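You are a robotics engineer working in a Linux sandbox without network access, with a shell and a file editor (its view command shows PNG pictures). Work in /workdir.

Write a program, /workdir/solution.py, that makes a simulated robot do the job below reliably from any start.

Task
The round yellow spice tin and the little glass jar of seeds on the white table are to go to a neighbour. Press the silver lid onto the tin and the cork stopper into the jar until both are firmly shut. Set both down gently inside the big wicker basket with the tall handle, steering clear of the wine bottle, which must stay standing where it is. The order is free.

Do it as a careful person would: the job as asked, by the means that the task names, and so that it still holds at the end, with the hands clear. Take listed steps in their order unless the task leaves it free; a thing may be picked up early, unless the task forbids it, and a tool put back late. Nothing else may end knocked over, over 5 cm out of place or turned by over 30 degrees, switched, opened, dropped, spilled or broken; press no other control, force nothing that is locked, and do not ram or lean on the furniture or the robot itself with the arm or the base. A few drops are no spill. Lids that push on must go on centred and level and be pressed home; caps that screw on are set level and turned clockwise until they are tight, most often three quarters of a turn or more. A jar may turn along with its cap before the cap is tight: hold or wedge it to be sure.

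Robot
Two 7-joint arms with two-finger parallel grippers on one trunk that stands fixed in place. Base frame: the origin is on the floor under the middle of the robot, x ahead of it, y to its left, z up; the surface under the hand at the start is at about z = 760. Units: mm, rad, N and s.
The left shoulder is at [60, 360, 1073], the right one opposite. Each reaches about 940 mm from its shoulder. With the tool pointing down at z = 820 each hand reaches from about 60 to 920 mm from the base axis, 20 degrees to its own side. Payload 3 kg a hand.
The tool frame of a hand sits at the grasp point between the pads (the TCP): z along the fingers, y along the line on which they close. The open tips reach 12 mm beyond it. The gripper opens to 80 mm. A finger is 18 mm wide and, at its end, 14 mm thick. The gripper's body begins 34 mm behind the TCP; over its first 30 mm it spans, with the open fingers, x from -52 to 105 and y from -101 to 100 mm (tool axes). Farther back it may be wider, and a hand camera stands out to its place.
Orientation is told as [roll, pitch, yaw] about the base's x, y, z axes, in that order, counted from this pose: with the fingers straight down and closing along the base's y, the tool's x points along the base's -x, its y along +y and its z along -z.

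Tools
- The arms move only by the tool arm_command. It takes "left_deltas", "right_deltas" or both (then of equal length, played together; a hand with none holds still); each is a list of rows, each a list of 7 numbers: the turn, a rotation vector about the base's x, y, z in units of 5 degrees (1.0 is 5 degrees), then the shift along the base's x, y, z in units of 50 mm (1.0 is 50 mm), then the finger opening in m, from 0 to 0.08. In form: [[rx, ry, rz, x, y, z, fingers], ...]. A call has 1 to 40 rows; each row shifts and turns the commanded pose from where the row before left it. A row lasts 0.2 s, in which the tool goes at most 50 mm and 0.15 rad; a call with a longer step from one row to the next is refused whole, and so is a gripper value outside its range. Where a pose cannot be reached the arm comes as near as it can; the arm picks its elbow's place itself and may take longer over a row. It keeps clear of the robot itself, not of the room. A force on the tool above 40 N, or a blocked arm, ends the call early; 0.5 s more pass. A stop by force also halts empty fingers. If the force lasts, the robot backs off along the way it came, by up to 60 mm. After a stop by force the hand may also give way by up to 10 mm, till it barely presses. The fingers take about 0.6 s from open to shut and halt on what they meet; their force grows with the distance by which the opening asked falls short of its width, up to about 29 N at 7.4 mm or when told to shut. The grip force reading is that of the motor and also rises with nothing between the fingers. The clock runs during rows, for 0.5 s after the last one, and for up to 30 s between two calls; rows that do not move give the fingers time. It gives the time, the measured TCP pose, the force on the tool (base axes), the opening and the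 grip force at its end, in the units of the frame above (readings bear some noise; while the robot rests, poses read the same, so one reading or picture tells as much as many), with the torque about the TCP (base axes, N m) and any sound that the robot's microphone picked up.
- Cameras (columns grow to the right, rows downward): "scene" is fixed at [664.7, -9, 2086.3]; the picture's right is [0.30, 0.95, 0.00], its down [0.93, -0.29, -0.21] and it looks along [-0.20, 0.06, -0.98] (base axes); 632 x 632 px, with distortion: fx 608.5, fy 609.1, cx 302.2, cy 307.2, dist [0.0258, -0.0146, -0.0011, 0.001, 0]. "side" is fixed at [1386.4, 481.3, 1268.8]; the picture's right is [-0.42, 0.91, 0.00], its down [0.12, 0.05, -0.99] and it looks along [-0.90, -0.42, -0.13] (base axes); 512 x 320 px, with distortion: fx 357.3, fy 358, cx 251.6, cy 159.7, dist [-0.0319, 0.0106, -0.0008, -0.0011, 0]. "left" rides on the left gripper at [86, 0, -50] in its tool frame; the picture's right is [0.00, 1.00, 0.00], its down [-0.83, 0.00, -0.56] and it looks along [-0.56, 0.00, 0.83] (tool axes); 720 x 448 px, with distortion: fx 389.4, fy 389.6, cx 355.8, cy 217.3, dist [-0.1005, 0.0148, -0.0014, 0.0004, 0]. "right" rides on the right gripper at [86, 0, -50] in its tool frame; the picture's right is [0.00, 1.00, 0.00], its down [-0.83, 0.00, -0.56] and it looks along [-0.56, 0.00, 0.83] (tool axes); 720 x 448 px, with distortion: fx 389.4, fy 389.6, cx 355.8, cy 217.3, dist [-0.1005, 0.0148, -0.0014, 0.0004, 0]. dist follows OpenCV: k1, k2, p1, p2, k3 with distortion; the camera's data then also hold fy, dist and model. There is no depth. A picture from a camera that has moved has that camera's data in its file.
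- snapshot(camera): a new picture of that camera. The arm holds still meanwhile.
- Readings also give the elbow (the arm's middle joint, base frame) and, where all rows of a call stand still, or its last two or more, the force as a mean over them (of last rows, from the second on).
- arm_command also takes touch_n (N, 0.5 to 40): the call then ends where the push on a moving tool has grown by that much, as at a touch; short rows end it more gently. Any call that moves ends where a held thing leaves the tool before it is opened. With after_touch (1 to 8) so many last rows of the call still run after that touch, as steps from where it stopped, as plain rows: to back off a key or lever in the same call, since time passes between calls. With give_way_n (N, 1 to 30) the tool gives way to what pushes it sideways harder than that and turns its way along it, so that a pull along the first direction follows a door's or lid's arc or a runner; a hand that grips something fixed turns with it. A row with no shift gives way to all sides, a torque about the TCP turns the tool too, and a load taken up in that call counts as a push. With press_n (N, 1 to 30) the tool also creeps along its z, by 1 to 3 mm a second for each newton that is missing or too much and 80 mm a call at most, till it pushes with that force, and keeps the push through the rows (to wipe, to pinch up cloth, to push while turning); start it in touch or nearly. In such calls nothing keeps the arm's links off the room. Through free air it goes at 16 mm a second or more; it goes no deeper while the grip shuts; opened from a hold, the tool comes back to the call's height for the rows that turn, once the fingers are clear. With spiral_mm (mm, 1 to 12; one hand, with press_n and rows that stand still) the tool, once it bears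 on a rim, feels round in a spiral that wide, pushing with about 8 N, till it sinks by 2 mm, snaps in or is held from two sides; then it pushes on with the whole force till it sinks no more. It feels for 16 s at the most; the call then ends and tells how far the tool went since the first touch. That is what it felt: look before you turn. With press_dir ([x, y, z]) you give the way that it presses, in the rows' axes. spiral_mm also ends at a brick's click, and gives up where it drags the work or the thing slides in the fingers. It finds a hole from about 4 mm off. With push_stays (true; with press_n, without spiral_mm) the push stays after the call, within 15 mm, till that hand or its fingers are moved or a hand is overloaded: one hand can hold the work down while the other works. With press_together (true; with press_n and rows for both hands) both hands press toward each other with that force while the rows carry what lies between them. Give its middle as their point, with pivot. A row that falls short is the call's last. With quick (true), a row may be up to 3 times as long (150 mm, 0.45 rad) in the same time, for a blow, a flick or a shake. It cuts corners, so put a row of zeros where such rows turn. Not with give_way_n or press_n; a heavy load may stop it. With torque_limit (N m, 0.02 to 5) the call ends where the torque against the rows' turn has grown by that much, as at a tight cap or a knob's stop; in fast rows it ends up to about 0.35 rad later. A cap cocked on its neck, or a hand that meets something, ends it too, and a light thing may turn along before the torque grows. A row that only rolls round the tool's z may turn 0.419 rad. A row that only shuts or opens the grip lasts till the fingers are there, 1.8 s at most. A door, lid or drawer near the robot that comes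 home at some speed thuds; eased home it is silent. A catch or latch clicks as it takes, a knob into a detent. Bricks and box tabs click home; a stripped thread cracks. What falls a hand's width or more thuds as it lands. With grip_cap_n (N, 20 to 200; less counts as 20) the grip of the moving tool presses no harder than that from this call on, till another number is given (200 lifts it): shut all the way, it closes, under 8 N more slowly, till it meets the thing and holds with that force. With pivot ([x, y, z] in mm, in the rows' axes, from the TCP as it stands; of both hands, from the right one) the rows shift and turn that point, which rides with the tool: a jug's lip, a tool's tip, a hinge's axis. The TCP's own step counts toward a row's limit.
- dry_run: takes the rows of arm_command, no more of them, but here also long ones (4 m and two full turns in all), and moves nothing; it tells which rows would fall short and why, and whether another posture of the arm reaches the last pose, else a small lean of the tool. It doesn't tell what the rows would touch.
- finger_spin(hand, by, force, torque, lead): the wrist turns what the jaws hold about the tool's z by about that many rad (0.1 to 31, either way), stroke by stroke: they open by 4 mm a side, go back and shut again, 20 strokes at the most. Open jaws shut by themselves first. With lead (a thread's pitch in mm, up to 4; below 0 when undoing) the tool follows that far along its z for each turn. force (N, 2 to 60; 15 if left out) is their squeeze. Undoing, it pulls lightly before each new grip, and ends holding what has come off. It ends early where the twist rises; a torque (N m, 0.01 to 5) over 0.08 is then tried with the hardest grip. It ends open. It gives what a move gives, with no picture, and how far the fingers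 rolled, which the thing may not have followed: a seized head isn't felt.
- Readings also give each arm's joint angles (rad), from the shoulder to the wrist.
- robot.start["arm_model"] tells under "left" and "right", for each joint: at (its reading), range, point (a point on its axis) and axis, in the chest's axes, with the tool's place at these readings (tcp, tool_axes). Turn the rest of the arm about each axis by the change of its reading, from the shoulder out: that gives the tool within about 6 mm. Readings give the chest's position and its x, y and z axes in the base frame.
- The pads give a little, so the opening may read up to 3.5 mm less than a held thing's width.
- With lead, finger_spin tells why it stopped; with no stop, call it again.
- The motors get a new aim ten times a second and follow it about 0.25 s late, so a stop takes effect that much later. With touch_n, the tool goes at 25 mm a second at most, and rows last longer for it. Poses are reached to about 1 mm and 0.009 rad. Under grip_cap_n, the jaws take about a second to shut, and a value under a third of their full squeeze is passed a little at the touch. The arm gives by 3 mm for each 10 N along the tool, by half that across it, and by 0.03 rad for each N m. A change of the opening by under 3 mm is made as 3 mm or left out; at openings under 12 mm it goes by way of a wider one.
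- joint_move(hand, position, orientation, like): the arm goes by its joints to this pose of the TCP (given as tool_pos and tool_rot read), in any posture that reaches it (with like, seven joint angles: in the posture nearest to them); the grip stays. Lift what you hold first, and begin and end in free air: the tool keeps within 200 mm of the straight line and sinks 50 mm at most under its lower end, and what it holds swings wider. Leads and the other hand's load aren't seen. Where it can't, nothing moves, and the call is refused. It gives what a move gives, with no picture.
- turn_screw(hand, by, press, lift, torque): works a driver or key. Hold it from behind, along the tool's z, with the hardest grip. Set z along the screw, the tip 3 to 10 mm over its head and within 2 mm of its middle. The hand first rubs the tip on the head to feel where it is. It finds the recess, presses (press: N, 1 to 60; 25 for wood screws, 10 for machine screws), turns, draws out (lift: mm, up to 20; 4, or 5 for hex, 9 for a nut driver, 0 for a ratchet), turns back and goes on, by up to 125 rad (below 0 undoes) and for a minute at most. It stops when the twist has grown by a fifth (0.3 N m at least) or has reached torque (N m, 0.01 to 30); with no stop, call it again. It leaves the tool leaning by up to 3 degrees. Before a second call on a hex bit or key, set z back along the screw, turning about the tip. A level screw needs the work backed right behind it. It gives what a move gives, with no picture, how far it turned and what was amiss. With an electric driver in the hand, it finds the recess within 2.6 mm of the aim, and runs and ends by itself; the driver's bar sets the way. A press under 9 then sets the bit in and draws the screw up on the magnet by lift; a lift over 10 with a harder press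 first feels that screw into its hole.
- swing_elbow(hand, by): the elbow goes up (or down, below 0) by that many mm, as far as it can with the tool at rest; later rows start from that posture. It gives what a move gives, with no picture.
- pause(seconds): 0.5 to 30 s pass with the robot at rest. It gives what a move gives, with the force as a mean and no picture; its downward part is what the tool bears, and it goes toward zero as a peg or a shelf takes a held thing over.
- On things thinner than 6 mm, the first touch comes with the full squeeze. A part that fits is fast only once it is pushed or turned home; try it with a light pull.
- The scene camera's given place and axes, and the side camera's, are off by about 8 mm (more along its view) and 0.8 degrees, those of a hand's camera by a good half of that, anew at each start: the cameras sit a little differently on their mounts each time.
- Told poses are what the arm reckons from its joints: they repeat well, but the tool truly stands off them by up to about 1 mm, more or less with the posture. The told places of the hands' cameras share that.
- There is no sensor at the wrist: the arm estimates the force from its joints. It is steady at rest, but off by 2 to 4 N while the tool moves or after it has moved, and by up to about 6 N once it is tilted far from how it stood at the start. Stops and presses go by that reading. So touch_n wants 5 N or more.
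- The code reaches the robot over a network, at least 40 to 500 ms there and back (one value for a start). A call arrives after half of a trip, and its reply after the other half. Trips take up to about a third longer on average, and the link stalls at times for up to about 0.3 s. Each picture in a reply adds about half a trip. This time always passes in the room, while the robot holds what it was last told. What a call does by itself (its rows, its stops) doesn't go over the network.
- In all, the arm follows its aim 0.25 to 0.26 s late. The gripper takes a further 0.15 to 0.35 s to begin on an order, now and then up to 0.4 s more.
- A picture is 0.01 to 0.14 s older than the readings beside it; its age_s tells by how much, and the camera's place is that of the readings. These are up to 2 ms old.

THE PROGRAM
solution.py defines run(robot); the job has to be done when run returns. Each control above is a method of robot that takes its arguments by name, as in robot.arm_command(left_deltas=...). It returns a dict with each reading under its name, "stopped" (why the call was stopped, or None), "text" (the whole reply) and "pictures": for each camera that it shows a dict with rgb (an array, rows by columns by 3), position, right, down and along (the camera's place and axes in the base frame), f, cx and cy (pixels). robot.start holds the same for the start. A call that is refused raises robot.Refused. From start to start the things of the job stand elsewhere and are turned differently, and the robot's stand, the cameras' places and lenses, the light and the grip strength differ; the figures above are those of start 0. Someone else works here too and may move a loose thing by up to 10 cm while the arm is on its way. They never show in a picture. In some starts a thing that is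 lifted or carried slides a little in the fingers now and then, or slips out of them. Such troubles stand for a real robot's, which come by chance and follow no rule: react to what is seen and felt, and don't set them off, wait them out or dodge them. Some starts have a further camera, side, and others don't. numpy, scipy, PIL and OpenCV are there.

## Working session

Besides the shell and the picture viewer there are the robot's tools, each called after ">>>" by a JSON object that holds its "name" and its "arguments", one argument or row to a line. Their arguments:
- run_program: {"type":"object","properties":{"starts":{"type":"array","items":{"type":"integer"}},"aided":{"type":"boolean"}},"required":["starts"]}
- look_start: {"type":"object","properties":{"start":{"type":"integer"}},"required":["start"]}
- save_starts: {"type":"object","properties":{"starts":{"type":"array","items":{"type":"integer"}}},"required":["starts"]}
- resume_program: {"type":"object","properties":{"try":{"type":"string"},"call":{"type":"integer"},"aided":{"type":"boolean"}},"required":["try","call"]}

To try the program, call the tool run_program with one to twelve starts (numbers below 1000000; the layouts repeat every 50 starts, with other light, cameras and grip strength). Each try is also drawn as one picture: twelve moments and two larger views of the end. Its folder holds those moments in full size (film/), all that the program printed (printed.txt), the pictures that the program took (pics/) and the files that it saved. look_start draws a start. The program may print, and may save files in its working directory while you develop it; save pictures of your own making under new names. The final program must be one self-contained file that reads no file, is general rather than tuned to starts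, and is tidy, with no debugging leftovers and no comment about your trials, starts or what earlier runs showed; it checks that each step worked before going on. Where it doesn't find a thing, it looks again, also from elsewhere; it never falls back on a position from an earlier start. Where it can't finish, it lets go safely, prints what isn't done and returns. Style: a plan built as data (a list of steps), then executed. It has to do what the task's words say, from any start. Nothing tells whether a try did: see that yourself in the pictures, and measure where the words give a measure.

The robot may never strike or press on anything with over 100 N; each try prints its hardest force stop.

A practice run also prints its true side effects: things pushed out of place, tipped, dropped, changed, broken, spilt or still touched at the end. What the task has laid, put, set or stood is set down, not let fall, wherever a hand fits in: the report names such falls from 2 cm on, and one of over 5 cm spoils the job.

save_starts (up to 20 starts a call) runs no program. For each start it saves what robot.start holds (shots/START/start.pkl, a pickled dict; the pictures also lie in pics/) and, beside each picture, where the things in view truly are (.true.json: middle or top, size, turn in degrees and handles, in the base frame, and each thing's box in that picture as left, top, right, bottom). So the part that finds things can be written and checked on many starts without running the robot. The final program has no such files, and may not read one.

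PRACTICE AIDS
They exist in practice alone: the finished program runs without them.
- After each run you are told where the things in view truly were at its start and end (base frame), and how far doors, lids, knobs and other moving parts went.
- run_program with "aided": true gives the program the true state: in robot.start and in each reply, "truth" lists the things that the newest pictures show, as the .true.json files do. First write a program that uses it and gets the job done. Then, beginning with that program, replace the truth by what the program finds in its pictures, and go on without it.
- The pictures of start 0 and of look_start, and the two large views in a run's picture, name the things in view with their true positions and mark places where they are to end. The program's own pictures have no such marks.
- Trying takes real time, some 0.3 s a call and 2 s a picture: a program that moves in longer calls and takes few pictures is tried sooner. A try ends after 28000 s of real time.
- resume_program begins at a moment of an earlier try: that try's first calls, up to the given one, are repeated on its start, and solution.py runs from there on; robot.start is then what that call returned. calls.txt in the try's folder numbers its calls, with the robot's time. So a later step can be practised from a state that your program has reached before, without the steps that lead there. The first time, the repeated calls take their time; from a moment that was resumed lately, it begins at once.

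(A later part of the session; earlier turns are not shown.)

```bash
cd /workdir && cat src/30_arm.py
```

```text
# ---------------------------------------------------------------- moving an arm

class Arm:
    """One arm: tries ways out on its model, then drives the best one."""

    LEAST_ROOM = 8.0
    PARK = {"left": (300.0, 680.0, 1280.0, 0.0, 0.0), "right": (300.0, -640.0, 1280.0, 0.0, 0.0)}

    def __init__(self, robot, side, world):
        self.robot, self.side, self.world = robot, side, world
        start = robot.start
        self.model = Kinematics(start["arm_model"][side], np.array(start["chest position"]), start["chest axes"],
                                mirrored=side == "right")
        self.opening, self.pose = WIDEST, np.zeros(5)
        self.retreat = []  # the poses that lead out of a tight place
        self.unreached = np.zeros((0, 5))  # poses to which no way was found
        self.load = None  # the piece in the fingers
        self.load_foot, self.load_frame = np.zeros(3), np.eye(3)  # how it sits, in the tool frame
        self.load_pixel = None  # where the hand's camera saw it when it was taken
        self.load_tilt = 0.0  # the tilt at which it was taken
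        self.note(start)

    def note(self, reply):
        """Take over the readings of a reply."""
        self.joints = np.array(reply[self.side + "_joint angles"])
        self.width, self.squeeze = reply[self.side + "_grip_width"], reply[self.side + "_grasp_force"]
        self.axes = Rotation.from_euler("xyz", reply[self.side + "_tool_rot"]).as_matrix() @ FINGERS_DOWN
        yaw = self.pose[3] + wrap(np.arctan2(-self.axes[0, 1], self.axes[1, 1]) - self.pose[3])
        self.pose = np.r_[reply[self.side + "_tool_pos"], yaw, np.arctan2(self.axes[2, 0], -self.axes[2, 2])]

    def in_tool(self, point):
        return (point - self.pose[:3]) @ self.axes

    def load_place(self):
        return self.pose[:3] + self.axes @ self.load_foot, self.axes @ self.load_frame

    def balls(self):
        """Balls round the hand and its load, in the tool frame."""
        load = NO_BALLS
        if self.load:
            sag = SAG if self.load in CAP_OF and self.world.upright(self.load) else 0.0
            load = piece_balls(self.load.radius, -sag, self.world.height(self.load))
            load[:, :3] = self.load_foot + load[:, :3] @ self.load_frame.T
        return np.vstack([HAND_BALLS, finger_balls(self.width), load])

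    def finger_blocks(self):
        """Convex bodies round the fingers, for leaving them out of the hand's pictures."""
        profiles = ((10, ((-1, 13), (15, 13), (-1, -10), (18, -10))), (12, ((4, -8), (20, -8), (4, -34), (30, -34))))
        blocks = [[[x, side * (self.width / 2 + y), z] for x in (-half, half) for y, z in corners]
                  for side in (-1, 1) for half, corners in profiles]
        return self.pose[:3] + np.array(blocks) @ self.axes.T

    def bulk(self):
        """Convex bodies round the whole arm, for leaving it out of other pictures."""
        centres, radii = self.model.balls(self.joints[None], self.balls())
        upper_arm = ball_row(self.model.points[1], centres[0, len(FOREARM_BALLS) - 1], 85, 60)
        return [row[:3] + (row[3] + 8) * BALL for row in np.vstack([np.c_[centres[0], radii], upper_arm])]

    # -- planning

    def trace(self, joints, ways, hand, skip=(), hanging=NO_BALLS):
        """Follow ways (rows of poses) on the model: the room on each leg, the strain on the arm, its last joints."""
        rooms, slack, missed = [], np.inf, 0.0
        for start, end in zip(ways.swapaxes(0, 1), ways.swapaxes(0, 1)[1:]):
            room = np.inf
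            for share in np.linspace(0, 1, int(travel(end - start).max() / 32) + 2)[bool(rooms):]:
                poses = start + share * (end - start)
                joints, miss = self.model.follow(joints, poses)
                slack, missed = np.minimum(slack, self.model.slack(joints)), np.maximum(missed, miss)
                centres, radii = self.model.balls(joints, hand)
                room = np.minimum(room, (centres[..., 2] - radii)[:, radii > 11].min(1) - TABLE + 10)
                centres = np.concatenate([centres, poses[:, None, :3] + hanging[:, :3]], 1)
                room = np.minimum(room, (self.world.distance(centres, skip) - np.r_[radii, hanging[:, 3]]).min(1))
            rooms.append(room)
        strain = np.exp(-slack / 0.15) + 10 * np.maximum(missed - 3, 0) + 1000 * np.maximum(0.05 - slack, 0)
        return np.array(rooms).T, strain, joints

    @staticmethod
    def awkwardness(rooms, strain):
        return 12 * np.exp(-np.maximum(rooms, -20) / 14).sum(1) + 6 * strain

    @staticmethod
    def winding(joints, wrist):
        """The cost of ending with a twisted upper arm, or with the last joint far from where it is wanted next."""
        return 2 * joints[:, 2] ** 2 + (0 if wrist is None else 2.5 * np.abs(joints[:, 6] - wrist))

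    def unease(self, poses, piece):
        """How awkward it is to handle a piece at each pose with the elbow up; infinite where it will not do."""
        hand = np.vstack([HAND_BALLS, finger_balls(self.world.girth(piece) + APPROACH)])
        ways = np.stack([poses, backed(poses, HOVER), raised(backed(poses, HOVER), 50)], 1)
        rooms, strain, _ = self.trace(self.model.posture(poses, 0.0), ways, hand, [piece])
        tried = (travel(poses[:, None] - self.unreached) < 15).any(1)
        will_do = (rooms.min(1) > self.LEAST_ROOM + 3) & (strain < 0.7) & ~tried
        return np.where(will_do, self.awkwardness(rooms, strain), np.inf)

    def can_follow(self, way, skip):
        """Whether the arm, in its present posture, keeps clear of everything along a way that begins here."""
        way = way + [0, 0, 0, self.pose[3] + wrap(way[0, 3] - self.pose[3]) - way[0, 3], 0]
        rooms, strain, _ = self.trace(self.joints[None], way[None], self.balls(), skip)
        return rooms.min() >= self.LEAST_ROOM - 2 and strain < 5 and self.reaches(way)

    def reaches(self, way):
        reply = self.robot.dry_run(**{self.side + "_deltas": self.rows(way, 400, 0.5)[:40]})
        return "fall short" not in reply["text"]

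    def ways_to(self, tails):
        """Ways from here to each tail (a row of poses): level or sloping, straight or bent, and either way round."""
        here, ways = self.pose, []
        for tail in tails:
            near = wrap(tail[0][3] - here[3])
            for swing in {near, near - 2 * np.pi * np.sign(near)} if abs(near) > 1 else {near}:
                goal = np.array(tail) + [0, 0, 0, here[3] + swing - tail[0][3], 0]
                first, last = here[2], goal[0, 2]
                low, mean, high = max(first, last), (first + last) / 2, max(first, last, TABLE + 440)
                profiles = (low, low + 120, high, (first + 50, mean + 50, last + 50), (first, mean + 25, last + 50),
                            (first, first, last + 50), (first + 50, high, high), (high, high, last + 50))
                for heights, eased in itertools.product(profiles, (False, True)):
                    over = np.array([here, (here + goal[0]) / 2, goal[0]])
                    over[:, 2] = heights
                    if eased:
                        over[1, :2] = self.model.at_ease(over[1])
                    ways.append(np.vstack([here, over, goal]))
        return np.array(ways)

    def choose(self, tails, skip=(), least_room=LEAST_ROOM, wrist=None, must=False):
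        """The best way to one of the tails, ending with the last joint near wrist; a poor one only if it must go."""
        ways, hand = self.ways_to(tails), self.balls()
        rooms, strain, joints = self.trace(np.tile(self.joints, (len(ways), 1)), ways, hand, skip)
        heights = (ways[:, 1:, 2] + ways[:, :-1, 2]) / 2 - TABLE
        effort = travel(np.diff(ways, axis=1)) * (1 + bool(self.load) * heights / 130)  # a load is best carried low
        cost = effort.sum(1) / 200 + self.awkwardness(rooms, strain) + self.winding(joints, wrist)
        room_now, strain_now, _ = self.trace(self.joints[None], np.array([[self.pose, self.pose]]), hand, skip)
        clear = ((rooms[:, 1:].min(1) >= min(least_room, max(room_now.min() - 2, 5)))
                 & (rooms[:, 0] >= min(self.LEAST_ROOM, room_now.min() - 2)) & (rooms[:, -1] >= least_room))
        good = clear & (strain < strain_now + 2)
        for best in np.flatnonzero(good)[np.argsort(cost[good])][:12]:
            if self.reaches(ways[best][1:]):
                return ways[best][1:]
        return ways[np.lexsort((cost, ~clear))[0]][1:] if must else None

    def entry(self, tails, skip, wrist):
        """The high posture from which one of the tails is best reached, if there is any."""
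        ways, leans = [], []
        for tail, eased, lean in itertools.product(tails, (False, True), (-0.5, -0.25, 0.0, 0.25, 0.5)):
            head = tail[0]
            top = np.r_[self.model.at_ease(head) if eased else head[:2], max(SAFE_HEIGHT, head[2]), head[3:]]
            ways.append([*tail[::-1], raised(head, 50), top])
            leans.append(lean)
        ways, leans = np.array(ways), np.array(leans)
        rooms, strain, joints = self.trace(self.model.posture(ways[:, 0], leans), ways, self.balls(), skip)
        best = (self.awkwardness(rooms, strain) + self.winding(joints, wrist) + 4 * leans ** 2).argmin()
        return joints[best] if strain[best] < 2 and rooms[best].min() >= self.LEAST_ROOM else None

    def go(self, tails, skip=(), least_room=LEAST_ROOM, wrist=None):
        """Drive to the first pose of the best tail and return that tail."""
        self.back_out()
        lift, twist = self.joints[1:3]
        if lift < 0.3 and 0.7 < abs(twist) < 1.5:  # a twisted upper arm may flip over as it passes the vertical
            self.take_posture(self.joints + twist * self.model.UNTWIST)
        way = self.choose(tails, skip, least_room, wrist) if abs(twist) < 1.5 else None
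        if way is None and (joints := self.entry(tails, skip, wrist)) is not None:
            self.swing_to(joints)
            way = self.choose(tails, skip, least_room, wrist)
        if way is None:
            self.unreached = np.vstack([self.unreached, *(tail[-1] for tail in tails)])
            raise NoWay(f"the {self.side} arm finds no clear way to its goal")
        head = len(way) - len(tails[0])
        self.move(way[:head + 1], step=30 if self.load else 42)
        return way[head:]

    # -- driving

    def rows(self, way, step, twist=0.14):
        """Command rows that lead from the measured pose through the poses of a way."""
        rows, pose, axes = [], self.pose, self.axes
        way = np.atleast_2d(way)
        for end in way + [0, 0, 0, 2 * np.pi * np.round((pose[3] - way[0, 3]) / (2 * np.pi)), 0]:
            shift = end - pose
            count = int(np.ceil(max(np.linalg.norm(shift[:3]) / step, np.linalg.norm(shift[3:]) / twist)))
            for between in np.linspace(pose, end, count + 1)[1:]:
                swing = Rotation.from_matrix(axes_of(between) @ axes.T).as_rotvec()
                rows.append([*np.degrees(swing) / 5, *shift[:3] / count / 50, self.opening / 1000])
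                axes = axes_of(between)
            pose = end
        return np.array(rows or [self.still()]).tolist()

    def still(self):
        return [0, 0, 0, 0, 0, 0, self.opening / 1000]

    def send(self, rows, **stops):
        reply = self.robot.arm_command(**{self.side + "_deltas": rows}, **stops)
        self.note(reply)
        self.check_load()
        return reply

    def check_load(self):
        """Raise if the piece has left the fingers; a grip that has gone slack is shut again to make sure."""
        if self.load and self.squeeze < 15:
            self.note(self.robot.arm_command(**{self.side + "_deltas": [self.still()] * 5}))
        if self.load and self.width < CORK.radius:
            piece, self.load = self.load, None
            self.world.foot[piece] = spot(self.pose, 0)
            self.world.tumbled.add(piece)
            raise Trouble(f"the {piece.name} has left the fingers")

    def move(self, way, step=20, **stops):
        """Follow a way through free air."""
        rows = self.rows(way, step)
        for first in range(0, len(rows), 40):
            stopped = self.send(rows[first:first + 40], **stops)["stopped"]
            if stopped:
                raise Trouble(stopped)
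        if np.linalg.norm(self.pose[:3] - np.atleast_2d(way)[-1, :3]) > 20:
            raise Trouble(f"the {self.side} hand fell short of its goal")

    def back_out(self):
        """Leave a tight place by the way that led into it."""
        way = [pose for pose in self.retreat if pose[2] > self.pose[2] + 10]
        if way:
            self.move(way)
        self.retreat = []

    def joint_move(self, joints):
        rot, shift = (motion[0] for motion in self.model.chain(joints[None])[-1])
        angles = Rotation.from_matrix(rot @ self.model.tool @ FINGERS_DOWN).as_euler("xyz")
        self.note(self.robot.joint_move(hand=self.side, position=(rot @ self.model.tcp + shift).tolist(),
                                        orientation=angles.tolist(), like=joints.tolist()))
        self.check_load()

    def swing_to(self, joints):
        """Rise above everything and go by the joints to a high posture."""
        self.back_out()
        if self.pose[2] < SAFE_HEIGHT - 10:
            places = np.linspace(self.pose[:2], self.model.at_ease(self.pose), 3)
            tops = [[np.r_[xy, SAFE_HEIGHT, self.pose[3] + swing, self.pose[4]]]
                    for xy in places for swing in (-0.6, 0, 0.6)]
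            self.move(self.choose(tops, must=True), 36)
        try:
            self.joint_move(joints)
        except self.robot.Refused:  # too wide a swing for one go: turn bit by bit with the upper arm upright
            first, last = ([q[0], 0.0, q[2], 1.4, 0.0, 1.74, q[6]] for q in (self.joints, joints))
            for stop in (*np.linspace(first, last, 5), joints):
                self.joint_move(stop)

    def take_posture(self, joints):
        """Swing the elbow toward the given joints while the tool stays where it is."""
        count = int(np.abs(joints - self.joints).max() / 0.6 + 1.93)
        stops = self.model.follow(np.linspace(self.joints, joints, count), np.tile(self.pose, (count, 1)), 6)[0]
        for start, end in zip(stops, stops[1:]):
            centres, radii = self.model.balls(np.linspace(start, end, 6), self.balls())
            if (self.world.distance(centres) - radii).min() < self.LEAST_ROOM or np.abs(end - start).max() > 1.2:
                break
            self.joint_move(end)

    def park(self):
        goal = np.array(self.PARK[self.side])
        if np.linalg.norm(self.pose[:3] - goal[:3]) > 30:
            self.swing_to(self.model.posture(goal[None], 0.0)[0])

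    def fingers(self, opening):
        self.opening = min(opening, WIDEST)
        self.send([self.still()])

    def feel_down(self, lowest):
        """Lower the hand toward a pose till it bears on something, twice at the same height."""
        touched = np.inf
        for _ in range(8):
            if self.send(self.rows(lowest, 2.0)[:40], touch_n=5.0)["stopped"]:
                if touched - self.pose[2] < 2:
                    return
                touched = self.pose[2]
        raise Trouble(f"the {self.side} hand felt no support where it should")

    def press_till_snap(self):
        """Press straight down, harder each time, and tell whether a snap was heard."""
        return any("snap" in str(self.send([self.still()] * 7, press_n=force, press_dir=[0, 0, -1]).get("heard"))
                   for force in (18, 24, 29))


# ---------------------------------------------------------------- ways into the basket

@dataclass
class Berth:
    """A place on the basket's floor with the way down to it."""
    arm: Arm
    way: np.ndarray  # poses, from above the rim down to the floor
    joints: np.ndarray  # the posture in which to begin
    room: float


class BerthSearch:
    """Breeds ways into the basket that keep the whole arm clear of rim and handle.

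    A candidate is a place on the floor (along and across the basket), the hand's yaw and tilt, the elbow's lean
    and the slopes and bend of the way out. Its kind tells which half of the basket it leaves by
    and which side of the hand faces the handle. With grips (poses), the way ends at one of those instead.
    """

    LOW = np.array([-70, -70, -1.1, 0.0, -0.6, -0.3, -0.6, -60, -60])
    HIGH = np.array([110, 70, 1.1, 0.45, 0.6, 1.0, 0.6, 60, 60])
    RISES = np.array([250.0, 130.0, 45.0, 0.0])

    def __init__(self, arm, pot, inward=0.0, grips=None):
        self.arm, self.pot, self.inward, self.grips = arm, pot, inward, grips
        self.hand = np.vstack([HAND_BALLS, finger_balls(arm.world.girth(pot) + RELEASE)])
        self.hanging = piece_balls(pot.radius, -POT_GRIP - SAG, arm.world.height(pot) - POT_GRIP)

    def ways(self, genes, kinds):
        along, across, yaw, tilt, _, out, aside, bend_out, bend_aside = genes.T
        world = self.arm.world
        facing, flipped = heading(world.frame[BASKET][:, 0]) + np.pi * (kinds % 2), kinds // 2
        place = world.foot[BASKET][:2] @ [1, 1j] + (along + 1j * across) * np.exp(1j * facing)
        ends = np.c_[place.real, place.imag, np.full(len(genes), TABLE + BASKET_FLOOR + POT_GRIP),
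                     facing + yaw + np.pi * flipped, tilt * (1 - 2 * flipped)]
        if self.grips is not None:
            ends[:, :4] = self.grips[np.cos(ends[:, 3:4] - self.grips[:, 3]).argmax(1), :4]
        drift, forward = (out + 1j * aside) * np.exp(1j * facing), np.exp(1j * ends[:, 3])
        back = forward * (drift / forward).real  # the fingers leave the pot without a side step
        steps = np.stack([drift, drift, back, 0 * drift], 1) * self.RISES
        steps[:, 0] += (bend_out + 1j * bend_aside) * np.exp(1j * facing)
        return ends[:, None] + np.stack(np.broadcast_arrays(steps.real, steps.imag, self.RISES, 0.0, 0.0), 2)

    def rate(self, genes, kinds, strict):
        """Scores, rooms, ways and first postures; if strict, they must hold with the elbow a little off as well."""
        arm, ways, lean = self.arm, self.ways(genes, kinds), genes[:, 4]
        last = arm.model.posture(ways[:, -1], lean)
        rooms, strain, joints = arm.trace(last, ways[:, ::-1], self.hand, [self.pot], self.hanging)
        for off in (-0.06, 0.06) if strict else ():
            start = joints + off * arm.model.UNTWIST
            rooms_down, strain_down, _ = arm.trace(start, ways, self.hand, [self.pot], self.hanging)
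            rooms, strain = np.minimum(rooms, rooms_down[:, ::-1]), np.maximum(strain, strain_down)
        room = -4 * np.logaddexp.reduce(-rooms / 4, axis=1) + 3 - 8 * strain
        twist = (last - joints)[:, 2]  # a twisting upper arm is hard to foresee
        return room - 6 * lean ** 2 - 8 * twist ** 2 - self.inward * genes[:, 0], room, ways, joints

    def best(self, chance):
        genes, kinds = chance.uniform(self.LOW, self.HIGH, (1200, 9)), chance.integers(0, 4, 1200)
        genes[:, 5] = 0.2 + genes[:, 3] + chance.normal(0, 0.15, 1200)
        genes[:, 6:] *= 0.4
        for age, spread in enumerate(np.geomspace(0.14, 0.02, 10)):
            order = np.argsort(-self.rate(genes, kinds, strict=age in (3, 7))[0])
            kept = np.sort(np.concatenate([np.flatnonzero(kinds[order] == kind)[:6] for kind in range(4)]))
            parents = order[np.r_[kept, kept[np.minimum(chance.exponential(9, 260).astype(int), len(kept) - 1)]]]
            genes, kinds = genes[parents], kinds[parents]
            genes[len(kept):] += chance.normal(0, spread, (260, 9)) * (self.HIGH - self.LOW)
            genes = np.clip(genes, self.LOW, self.HIGH)
        score, room, ways, joints = self.rate(genes, kinds, strict=True)
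        best = score.argmax()
        return Berth(self.arm, ways[best], joints[best], room[best])
```

```bash
cd /workdir && cat src/60_job.py
```

```text
# ---------------------------------------------------------------- the job

class Job:
    """The steps of the job; each begins with empty hands and can be tried again."""

    TILTS, STEEP_TILTS = (0.0, 0.25, -0.25, 0.45), (-0.5, 0.7, 0.95)
    STROKE = (-0.55, 1.0)  # the tilts between which a hand can roll a piece over without touching the table
    SKEWS = np.radians([0, 90, -30, 30, 70, 110])  # a lying pot is taken by its sides, its ends or, at need, askew
    SEARCH_AREAS = ((520, -350), (720, -150), (470, -20), (660, 230), (520, 500))

    def __init__(self, robot):
        self.world = World()
        self.arms = self.right, self.left = Arm(robot, "right", self.world), Arm(robot, "left", self.world)
        self.eyes = Eyes(robot, self.world, self.arms)
        self.chance = np.random.default_rng(0)
        self.bare_spots = np.zeros((0, 3))
        self.stowed = set()  # pots that have been set down in the basket
        self.failed_presses = dict.fromkeys(CAP_OF, 0)

    # -- the steps

    def survey(self):
        """Find everything, and let the hand's camera see it from several sides."""
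        self.withdraw()
        self.eyes.look("scene", THINGS)
        self.bare_spots = self.eyes.bare_table()
        for thing in (BASKET, BOTTLE, *PIECES):
            self.search(thing)
        middle = np.mean([self.world.middle(piece) for piece in PIECES], 0)
        for _ in self.vantages(self.right, lambda: middle, (430, 330, 270)):
            self.eyes.look("right", set(PIECES) - self.eyes.known)
        for piece in set(PIECES) - self.eyes.known:
            self.locate(piece)
        for _ in self.vantages(self.right, lambda: spot(self.world.foot[BASKET], BASKET.height), (520,)):
            self.eyes.look("right")

    def shut(self, pot):
        """Press a pot's cap onto it, centred and level, till it snaps home."""
        world, arm, cap = self.world, self.right, CAP_OF[pot]
        if pot in world.shut:
            return
        for piece in (pot, cap):
            self.make_ready(piece)
        tilt = self.capping_tilt(pot)
        self.pick(arm, cap, tilt)
        seat = self.hover(arm, pot, lambda: self.capping_tails(arm, pot, tilt))[-1]
        arm.retreat = [raised(seat, 50)]
        arm.move(raised(seat, 9), 12)
        if self.has_slid(arm) or np.linalg.norm(world.foot[pot][:2] - arm.load_place()[0][:2]) > 4:
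            raise Trouble(f"the {cap.name} is no longer over the {pot.name}")
        seat[:2] = arm.pose[:2] + world.foot[pot][:2] - arm.load_place()[0][:2]
        arm.move(raised(seat, 6))
        arm.feel_down(raised(seat, -8))
        snapped = arm.press_till_snap()
        self.eyes.loosen(pot, 3)
        if not snapped:
            self.failed_presses[pot] += 1
            raise Trouble(f"the {cap.name} did not snap home")
        arm.load = None
        world.shut.add(pot)
        arm.fingers(2 * pot.radius + APPROACH)
        arm.back_out()
        if pot not in self.eyes.look(arm.side, [pot]):
            self.locate(pot)

    def stow(self, pot):
        """Set a shut pot down on the basket's floor."""
        world = self.world
        if pot in world.tumbled or pot not in world.foot:
            self.locate(pot)
        if pot in self.stowed and world.upright(pot) and world.in_basket(world.foot[pot]):
            return
        self.make_ready(pot)
        self.eyes.look("scene", [BASKET])
        berth = self.plan_berth(pot)
        arm, tilt = berth.arm, berth.way[0, 4]
        if not self.within_reach(pot, berth):
            self.bring(pot, arm, tilt)
        self.pick(arm, pot, tilt, wrist=berth.joints[6])
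        self.line_up(berth)
        self.put(arm, berth.way, BASKET_FLOOR)
        self.stowed.add(pot)
        if pot not in self.eyes.look(arm.side):
            world.tumbled.add(pot)
            raise Trouble(f"the {pot.name} is not seen standing where it was set down")
        arm.back_out()

    def confirm(self, pot):
        """See that a pot still stands shut in the basket, and put it there if it does not."""
        self.withdraw()
        if pot in self.stowed and pot not in self.eyes.look("scene"):
            self.locate(pot)
        self.stow(pot)

    def withdraw(self):
        for arm in sorted(self.arms, key=lambda arm: arm.pose[2]):
            arm.park()

    def empty_hands(self):
        """Back out of whatever a failed step has left, and set down what is still held."""
        for arm in self.arms:
            arm.back_out()
            if arm.load:
                self.set_down(arm, arm.load_tilt)

    # -- looking

    def looker(self, xy):
        return self.left if xy[1] > 200 else self.right

    def search(self, thing):
        """Look for a thing whose place is not known: from above, then with the hands' cameras area by area."""
        world = self.world
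        if thing not in world.foot:
            self.withdraw()
            self.eyes.look("scene", [thing])
        for xy in self.SEARCH_AREAS:
            if thing not in world.foot:
                for _ in self.vantages(self.looker(xy), lambda: spot(xy, 0), (620,)):
                    self.eyes.look(self.looker(xy).side, [thing])
        if thing not in world.foot:
            raise Trouble(f"the {thing.name} is nowhere to be seen")

    def vantages(self, arm, target, distances):
        """Bring the hand's camera to each distance from a target in turn, each time from another side."""
        used = []
        self.make_way(arm)
        for distance in distances:
            poses = np.array([[0, 0, 0, yaw, tilt] for yaw in YAWS for tilt in (0.0, 0.3)
                              if all(abs(wrap(yaw - other)) > 1.1 for other in used[-2:])])
            sights = axes_of(poses) @ CAMERA_ALONG * distance
            poses[:, :3] = target() - sights - axes_of(poses) @ CAMERA_PLACE
            clear = self.world.distance(target() - sights * np.linspace(0.1, 1, 30)[:, None, None], PIECES).min(0) > 20
            try:
                arm.go(poses[clear if clear.any() else ~clear, None], least_room=30)
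            except NoWay:
                used.clear()
                continue
            used.append(arm.pose[3])
            yield

    def locate(self, piece):
        """Look at a piece from several sides till two looks agree on where and how it rests."""
        world = self.world
        for _ in range(3):
            self.search(piece)
            arm, sightings = self.looker(world.foot[piece]), []
            for _ in self.vantages(arm, lambda: world.middle(piece), (350, 300, 380, 440, 480)):
                if piece in self.eyes.look(arm.side, [piece]):
                    now = np.r_[world.middle(piece), 20 * world.frame[piece][:, 2]]
                    if any(np.linalg.norm(now - earlier) < 9 for earlier in sightings):
                        world.tumbled.discard(piece)
                        return
                    sightings.append(now)
            if piece in world.tumbled:
                del world.foot[piece]
            world.tumbled.add(piece)
        raise Trouble(f"the {piece.name} cannot be made out")

    def hover(self, arm, piece, tails, wrist=None):
        """Go to the head of one of the tails over a piece, following the piece if a look shows it elsewhere."""
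        world = self.world
        self.make_way(arm)
        for _ in range(5):
            before = world.foot[piece]
            tail = arm.go(tails(), [piece], wrist=wrist)
            if piece not in self.eyes.look(arm.side, [piece]):
                self.locate(piece)
                raise Trouble(f"the {piece.name} was not where it had been")
            if np.linalg.norm(world.foot[piece] - before) < 6:
                return tail + np.r_[world.foot[piece] - before, 0, 0]
        raise Trouble(f"the {piece.name} does not stay in its place")

    def has_slid(self, arm):
        """Whether the hand's camera sees the load sit otherwise than when it was taken."""
        match = self.eyes.look(arm.side).get(arm.load)
        return arm.load_pixel is not None and (match is None or np.linalg.norm(match.pixel - arm.load_pixel) > 5)

    # -- taking and setting down

    def make_way(self, arm):
        (self.left if arm is self.right else self.right).park()

    def grips(self, piece, tilt):
        """The poses in which a hand with that tilt can take a piece as it rests."""
        world = self.world
        middle, axis = world.middle(piece), world.frame[piece][:, 2]
        floor = BASKET_FLOOR if world.in_basket(middle) else 0.0
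        if not world.lying(piece):
            point = spot(middle, floor + (POT_GRIP if piece in CAP_OF else CAP_GRIP + 3 * abs(tilt)))
            return np.array([[*point, yaw, tilt] for yaw in YAWS])
        height, yaw = floor + max(piece.radius, 18), heading(-axis)
        if piece in world.shut and tilt != self.STROKE[0]:
            skews = self.SKEWS if tilt in self.STEEP_TILTS else self.SKEWS[:2]
            return np.array([[*spot(middle, height), yaw + skew + back, tilt] for skew in skews for back in (0, np.pi)])
        point = spot(middle + axis * 9 * (piece in CAP_OF), height)
        return np.array([[*point, yaw + back, tilt] for back in ((0,) if tilt == self.STROKE[0] else (0, np.pi))])

    def handiest(self, piece, *preferred):
        """The arm and tilt with which a piece is most easily taken; a preferred tilt if that will do at all."""
        def cost(choice):
            arm, tilt = choice
            bias = 10 * abs(tilt) + 3 * (arm is self.left) - 100 * (tilt in preferred)
            return arm.unease(self.grips(piece, tilt), piece).min() + bias

        return min(itertools.product(self.arms, self.TILTS + self.STEEP_TILTS + preferred), key=cost)

    def pick(self, arm, piece, tilt, wrist=None):
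        """Take a piece from the table and lift it."""
        world = self.world
        arm.fingers(world.girth(piece) + APPROACH)
        tail = self.hover(arm, piece, lambda: [[backed(grip, HOVER), grip] for grip in self.grips(piece, tilt)], wrist)
        arm.retreat, before = tail[:1], world.foot[piece]
        arm.move(backed(tail[1], 44 if piece in world.shut else 26))
        if piece not in self.eyes.look(arm.side, [piece]) or np.linalg.norm(world.foot[piece] - before) > 5:
            raise Trouble(f"the {piece.name} has moved")
        self.grip(arm, piece, tail[1] + np.r_[world.foot[piece] - before, 0, 0])

    def grip(self, arm, piece, pose):
        """Lower the open fingers round a piece, shut them, check the hold and back out with it."""
        world = self.world
        arm.move(pose, 5, touch_n=10.0)
        arm.fingers(0.0)
        self.eyes.loosen(piece, 4)
        self.stowed.discard(piece)
        if not 2 * piece.radius - 5 < arm.width < world.girth(piece) + 3:
            arm.fingers(world.girth(piece) + APPROACH)
            world.tumbled.add(piece)
            raise Trouble(f"the fingers did not close on the {piece.name}")
        arm.load, arm.load_tilt, arm.load_frame = piece, pose[4], arm.axes.T @ world.frame[piece]
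        arm.load_foot = arm.in_tool(world.middle(piece)) * [1, 0, 1] - arm.load_frame[:, 2] * world.height(piece) / 2
        del world.foot[piece]
        match = self.eyes.look(arm.side).get(piece)
        arm.load_pixel = match and match.pixel
        if match and piece not in CAP_OF:
            arm.load_foot = (arm.load_foot + arm.in_tool(match.foot)) / 2 * [1, 0, 1]
        arm.move(raised(arm.pose, 20), 8)
        arm.back_out()

    def put(self, arm, tail, floor=0.0):
        """Lower the load along a tail of poses till it is borne, let go, and rise off it."""
        world, piece = self.world, arm.load
        arm.retreat = tail[-2::-1]
        slope = (tail[-2] - tail[-1]) / (tail[-2, 2] - tail[-1, 2])
        arm.move([*tail[1:-1], tail[-1] + (SAG + 8) * slope])
        arm.feel_down(tail[-1] - 14 * slope)
        early = arm.pose[2] - tail[-1, 2]
        if early > SAG + 8 or early > 9 and arm.load_pixel is not None and not self.has_slid(arm):
            raise Trouble(f"the hand met something before the {piece.name} was down")
        foot, frame = arm.load_place()
        arm.load = None
        arm.fingers(arm.width + 1 + RELEASE)
        world.frame[piece] = np.eye(3) if frame[2, 2] > 0.98 else frame
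        world.foot[piece] = world.rest(piece, foot + frame[:, 2] * world.height(piece) / 2, world.frame[piece], floor)
        if frame[2, 2] <= 0.98:
            world.tumbled.add(piece)
        arm.move(tail[-2], 15)

    def set_down(self, arm, tilt, next_cost=lambda poses: 0.0):
        """Put the load on a bare spot of the table that suits the hand and whatever is to be done next."""
        world, piece = self.world, arm.load
        spots = self.bare_spots
        spots = spots[(world.distance(spots + 30 * UP) > 70) & ~world.in_basket(spots, 60)]
        load = arm.load_foot + np.vstack(world.shape(piece)) @ arm.load_frame.T
        height = max(-(load @ axes_of([0, 0, 0, 0, tilt]).T)[:, 2].min(), 15)
        poses = np.array([[*spot(xy, height), yaw, tilt] for xy in spots for yaw in YAWS]).reshape(-1, 5)
        if not len(poses):
            raise Trouble("there is no bare spot on the table")
        cost = arm.unease(poses, piece) + next_cost(poses) + np.linalg.norm(poses[:, :2] - arm.pose[:2], axis=1) / 150
        tail = arm.go([[raised(poses[i], 80), poses[i]] for i in np.argsort(cost)[:12] if cost[i] <= cost.min() + 10])
        self.bare_spots = self.bare_spots[(self.bare_spots[:, :2] != tail[-1, :2]).any(1)]  # another try goes elsewhere
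        self.put(arm, tail)

    def bring(self, piece, to, tilt):
        """Move a piece to where the given arm can take it with that tilt."""
        def next_cost(poses):
            return to.unease(tilted(poses, tilt), piece).reshape(-1, len(YAWS)).min(1).repeat(len(YAWS))

        arm, own_tilt = self.handiest(piece)
        self.pick(arm, piece, own_tilt)
        self.set_down(arm, own_tilt, next_cost)

    # -- putting right what has fallen

    def make_ready(self, piece):
        """See to it that a piece stands upright on the table."""
        world = self.world
        for _ in range(6):
            if piece in world.tumbled or piece not in world.foot:
                self.locate(piece)
            if world.in_basket(world.middle(piece)):
                self.fetch(piece)
            elif world.upright(piece):
                return
            else:
                self.roll_over(piece)
        raise Trouble(f"the {piece.name} will not stand")

    def roll_over(self, piece):
        """Give a piece a quarter turn toward upright, or first lay it where that can be done."""
        begin, end = self.STROKE
        if piece not in CAP_OF and self.world.lying(piece):
            end = 0.5  # a cap is only leant over and settles flat by itself
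        arm, tilt = self.handiest(piece, begin)
        self.pick(arm, piece, tilt)
        self.set_down(arm, end if tilt == begin else tilt, lambda poses: self.stroke_cost(arm, poses))

    def stroke_cost(self, arm, poses):
        """How awkward the next quarter turn would be with the load set down at each pose."""
        axes = axes_of(poses) @ arm.load_frame[:, 2]
        if axes[0, 2] > 0.7:
            return 0.0
        yaws = heading(-axes.T) if axes[0, 2] > -0.7 else poses[:, 3]
        return np.minimum(arm.unease(tilted(np.c_[poses[:, :3], yaws], self.STROKE[0]), arm.load), 50)

    def fetch(self, piece):
        """Take a piece that has fallen into the basket out again and put it on the table."""
        world = self.world
        berth = max((BerthSearch(arm, piece, grips=self.grips(piece, 0.0)).best(self.chance) for arm in self.arms),
                    key=lambda berth: berth.room)
        if berth.room < Arm.LEAST_ROOM:
            raise Trouble(f"the {piece.name} has fallen where no hand fits in")
        arm, before = berth.arm, world.foot[piece]
        self.make_way(arm)
        arm.fingers(world.girth(piece) + RELEASE)
        self.line_up(berth, piece)
        arm.retreat = berth.way[-2::-1]
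        arm.move(berth.way[1:-1])
        if piece not in self.eyes.look(arm.side, [piece]) or np.linalg.norm(world.foot[piece] - before) > 8:
            raise Trouble(f"the {piece.name} has moved")
        self.grip(arm, piece, berth.way[-1] + np.r_[world.foot[piece] - before, 0, 0])
        self.set_down(arm, arm.load_tilt, lambda poses: self.stroke_cost(arm, poses))

    # -- shutting

    def capping_tilt(self, pot):
        """The tilt with which the right hand can both take the cap and press it on, moving them closer if need be."""
        world, arm, cap = self.world, self.right, CAP_OF[pot]
        if self.failed_presses[pot] >= 2:  # a cap looks the same either way up
            self.failed_presses[pot] = 0
            world.frame[cap] = FINGERS_DOWN
            world.foot[cap] = world.rest(cap, world.foot[cap], FINGERS_DOWN)
            self.make_ready(cap)
        for _ in range(3):
            costs = {piece: np.array([arm.unease(raised(self.grips(piece, tilt), rise), piece).min()
                                      for tilt in self.TILTS])
                     for piece, rise in ((cap, 0), (pot, pot.height + CAP_GRIP - POT_GRIP))}
            total = costs[cap] + costs[pot] + 10 * np.abs(self.TILTS)
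            if np.isfinite(total.min()):
                return self.TILTS[total.argmin()]
            self.bring(max(costs, key=lambda piece: costs[piece][0]), arm, 0.0)
        raise Trouble(f"the {pot.name} and its {cap.name} cannot be reached")

    def capping_tails(self, arm, pot, tilt):
        """For each yaw: a pose from which the pot shows under the held cap, and the one that seats the cap."""
        seats = np.array([[0, 0, 0, yaw, tilt] for yaw in YAWS])
        seats[:, :3] = self.world.foot[pot] + UP * pot.height - axes_of(seats) @ arm.load_foot
        return [[raised(seat, 50), seat] for seat in seats]

    # -- stowing

    def within_reach(self, pot, berth):
        """Whether a pot can be taken, where it stands, with the arm and the tilt that a berth asks for."""
        return np.isfinite(berth.arm.unease(self.grips(pot, berth.way[0, 4]), pot).min())

    def plan_berth(self, pot):
        """A berth that leaves room, also for the pot that is to follow, and needs no handing over if possible."""
        world, place, options = self.world, self.world.foot[pot], []
        later = [other for other in world.shut - self.stowed if other is not pot]
        for arm, inward in itertools.product(self.arms, (0.07, 0.15) if later else (0.0, 0.02)):
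            berth = BerthSearch(arm, pot, inward).best(self.chance)
            world.foot[pot] = berth.way[-1, :3] - UP * POT_GRIP
            rooms = [berth.room] + [BerthSearch(arm, other).best(self.chance).room for other in later]
            world.foot[pot] = place
            options.append((min(*rooms, 18) - (0 if self.within_reach(pot, berth) else 4), berth))
            if options[-1][0] >= 16:
                break
        return max(options, key=lambda option: option[0])[1]

    def line_up(self, berth, piece=None):
        """Go to the head of a way into the basket and make sure that it is still good."""
        arm = berth.arm
        arm.go([berth.way[:1]], wrist=berth.joints[6])
        arm.take_posture(berth.joints)
        self.eyes.look("scene", [BASKET])
        if not (self.world.in_basket(berth.way[-1, :3]) and arm.can_follow(berth.way, [piece])):
            raise Trouble("the way into the basket is not clear")


# ---------------------------------------------------------------- the plan

@dataclass(frozen=True)
class Step:
    aim: str
    action: object
    pot: Thing = None
    tries: int = 10


PLAN = [
    Step("find the things on the table", Job.survey, tries=3),
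    Step("press the lid onto the tin", Job.shut, TIN),
    Step("press the cork into the jar", Job.shut, JAR),
    Step("set the tin down in the basket", Job.stow, TIN),
    Step("set the jar down in the basket", Job.stow, JAR),
    Step("see that the tin stands shut in the basket", Job.confirm, TIN, 4),
    Step("see that the jar stands shut in the basket", Job.confirm, JAR, 4),
    Step("take the hands clear", Job.withdraw, tries=4),
]


def attempt(job, step):
    """Try a step till it works, each time with empty hands, and tell whether it did."""
    for _ in range(step.tries):
        try:
            job.empty_hands()
            step.action(job, *filter(None, [step.pot]))
            return True
        except Exception as trouble:  # whatever went wrong, the hands must still be emptied and withdrawn
            print(f"{step.aim}: {trouble}")
    return False


def run(robot):
    job, undone = Job(robot), []
    for step in PLAN:
        blocked = step.pot and any(earlier.pot in (None, step.pot) for earlier in undone)
        if blocked or not attempt(job, step):
            undone.append(step)
    print("Not done: " + "; ".join(step.aim for step in undone) if undone else "Both are shut and stand in the basket.")
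```

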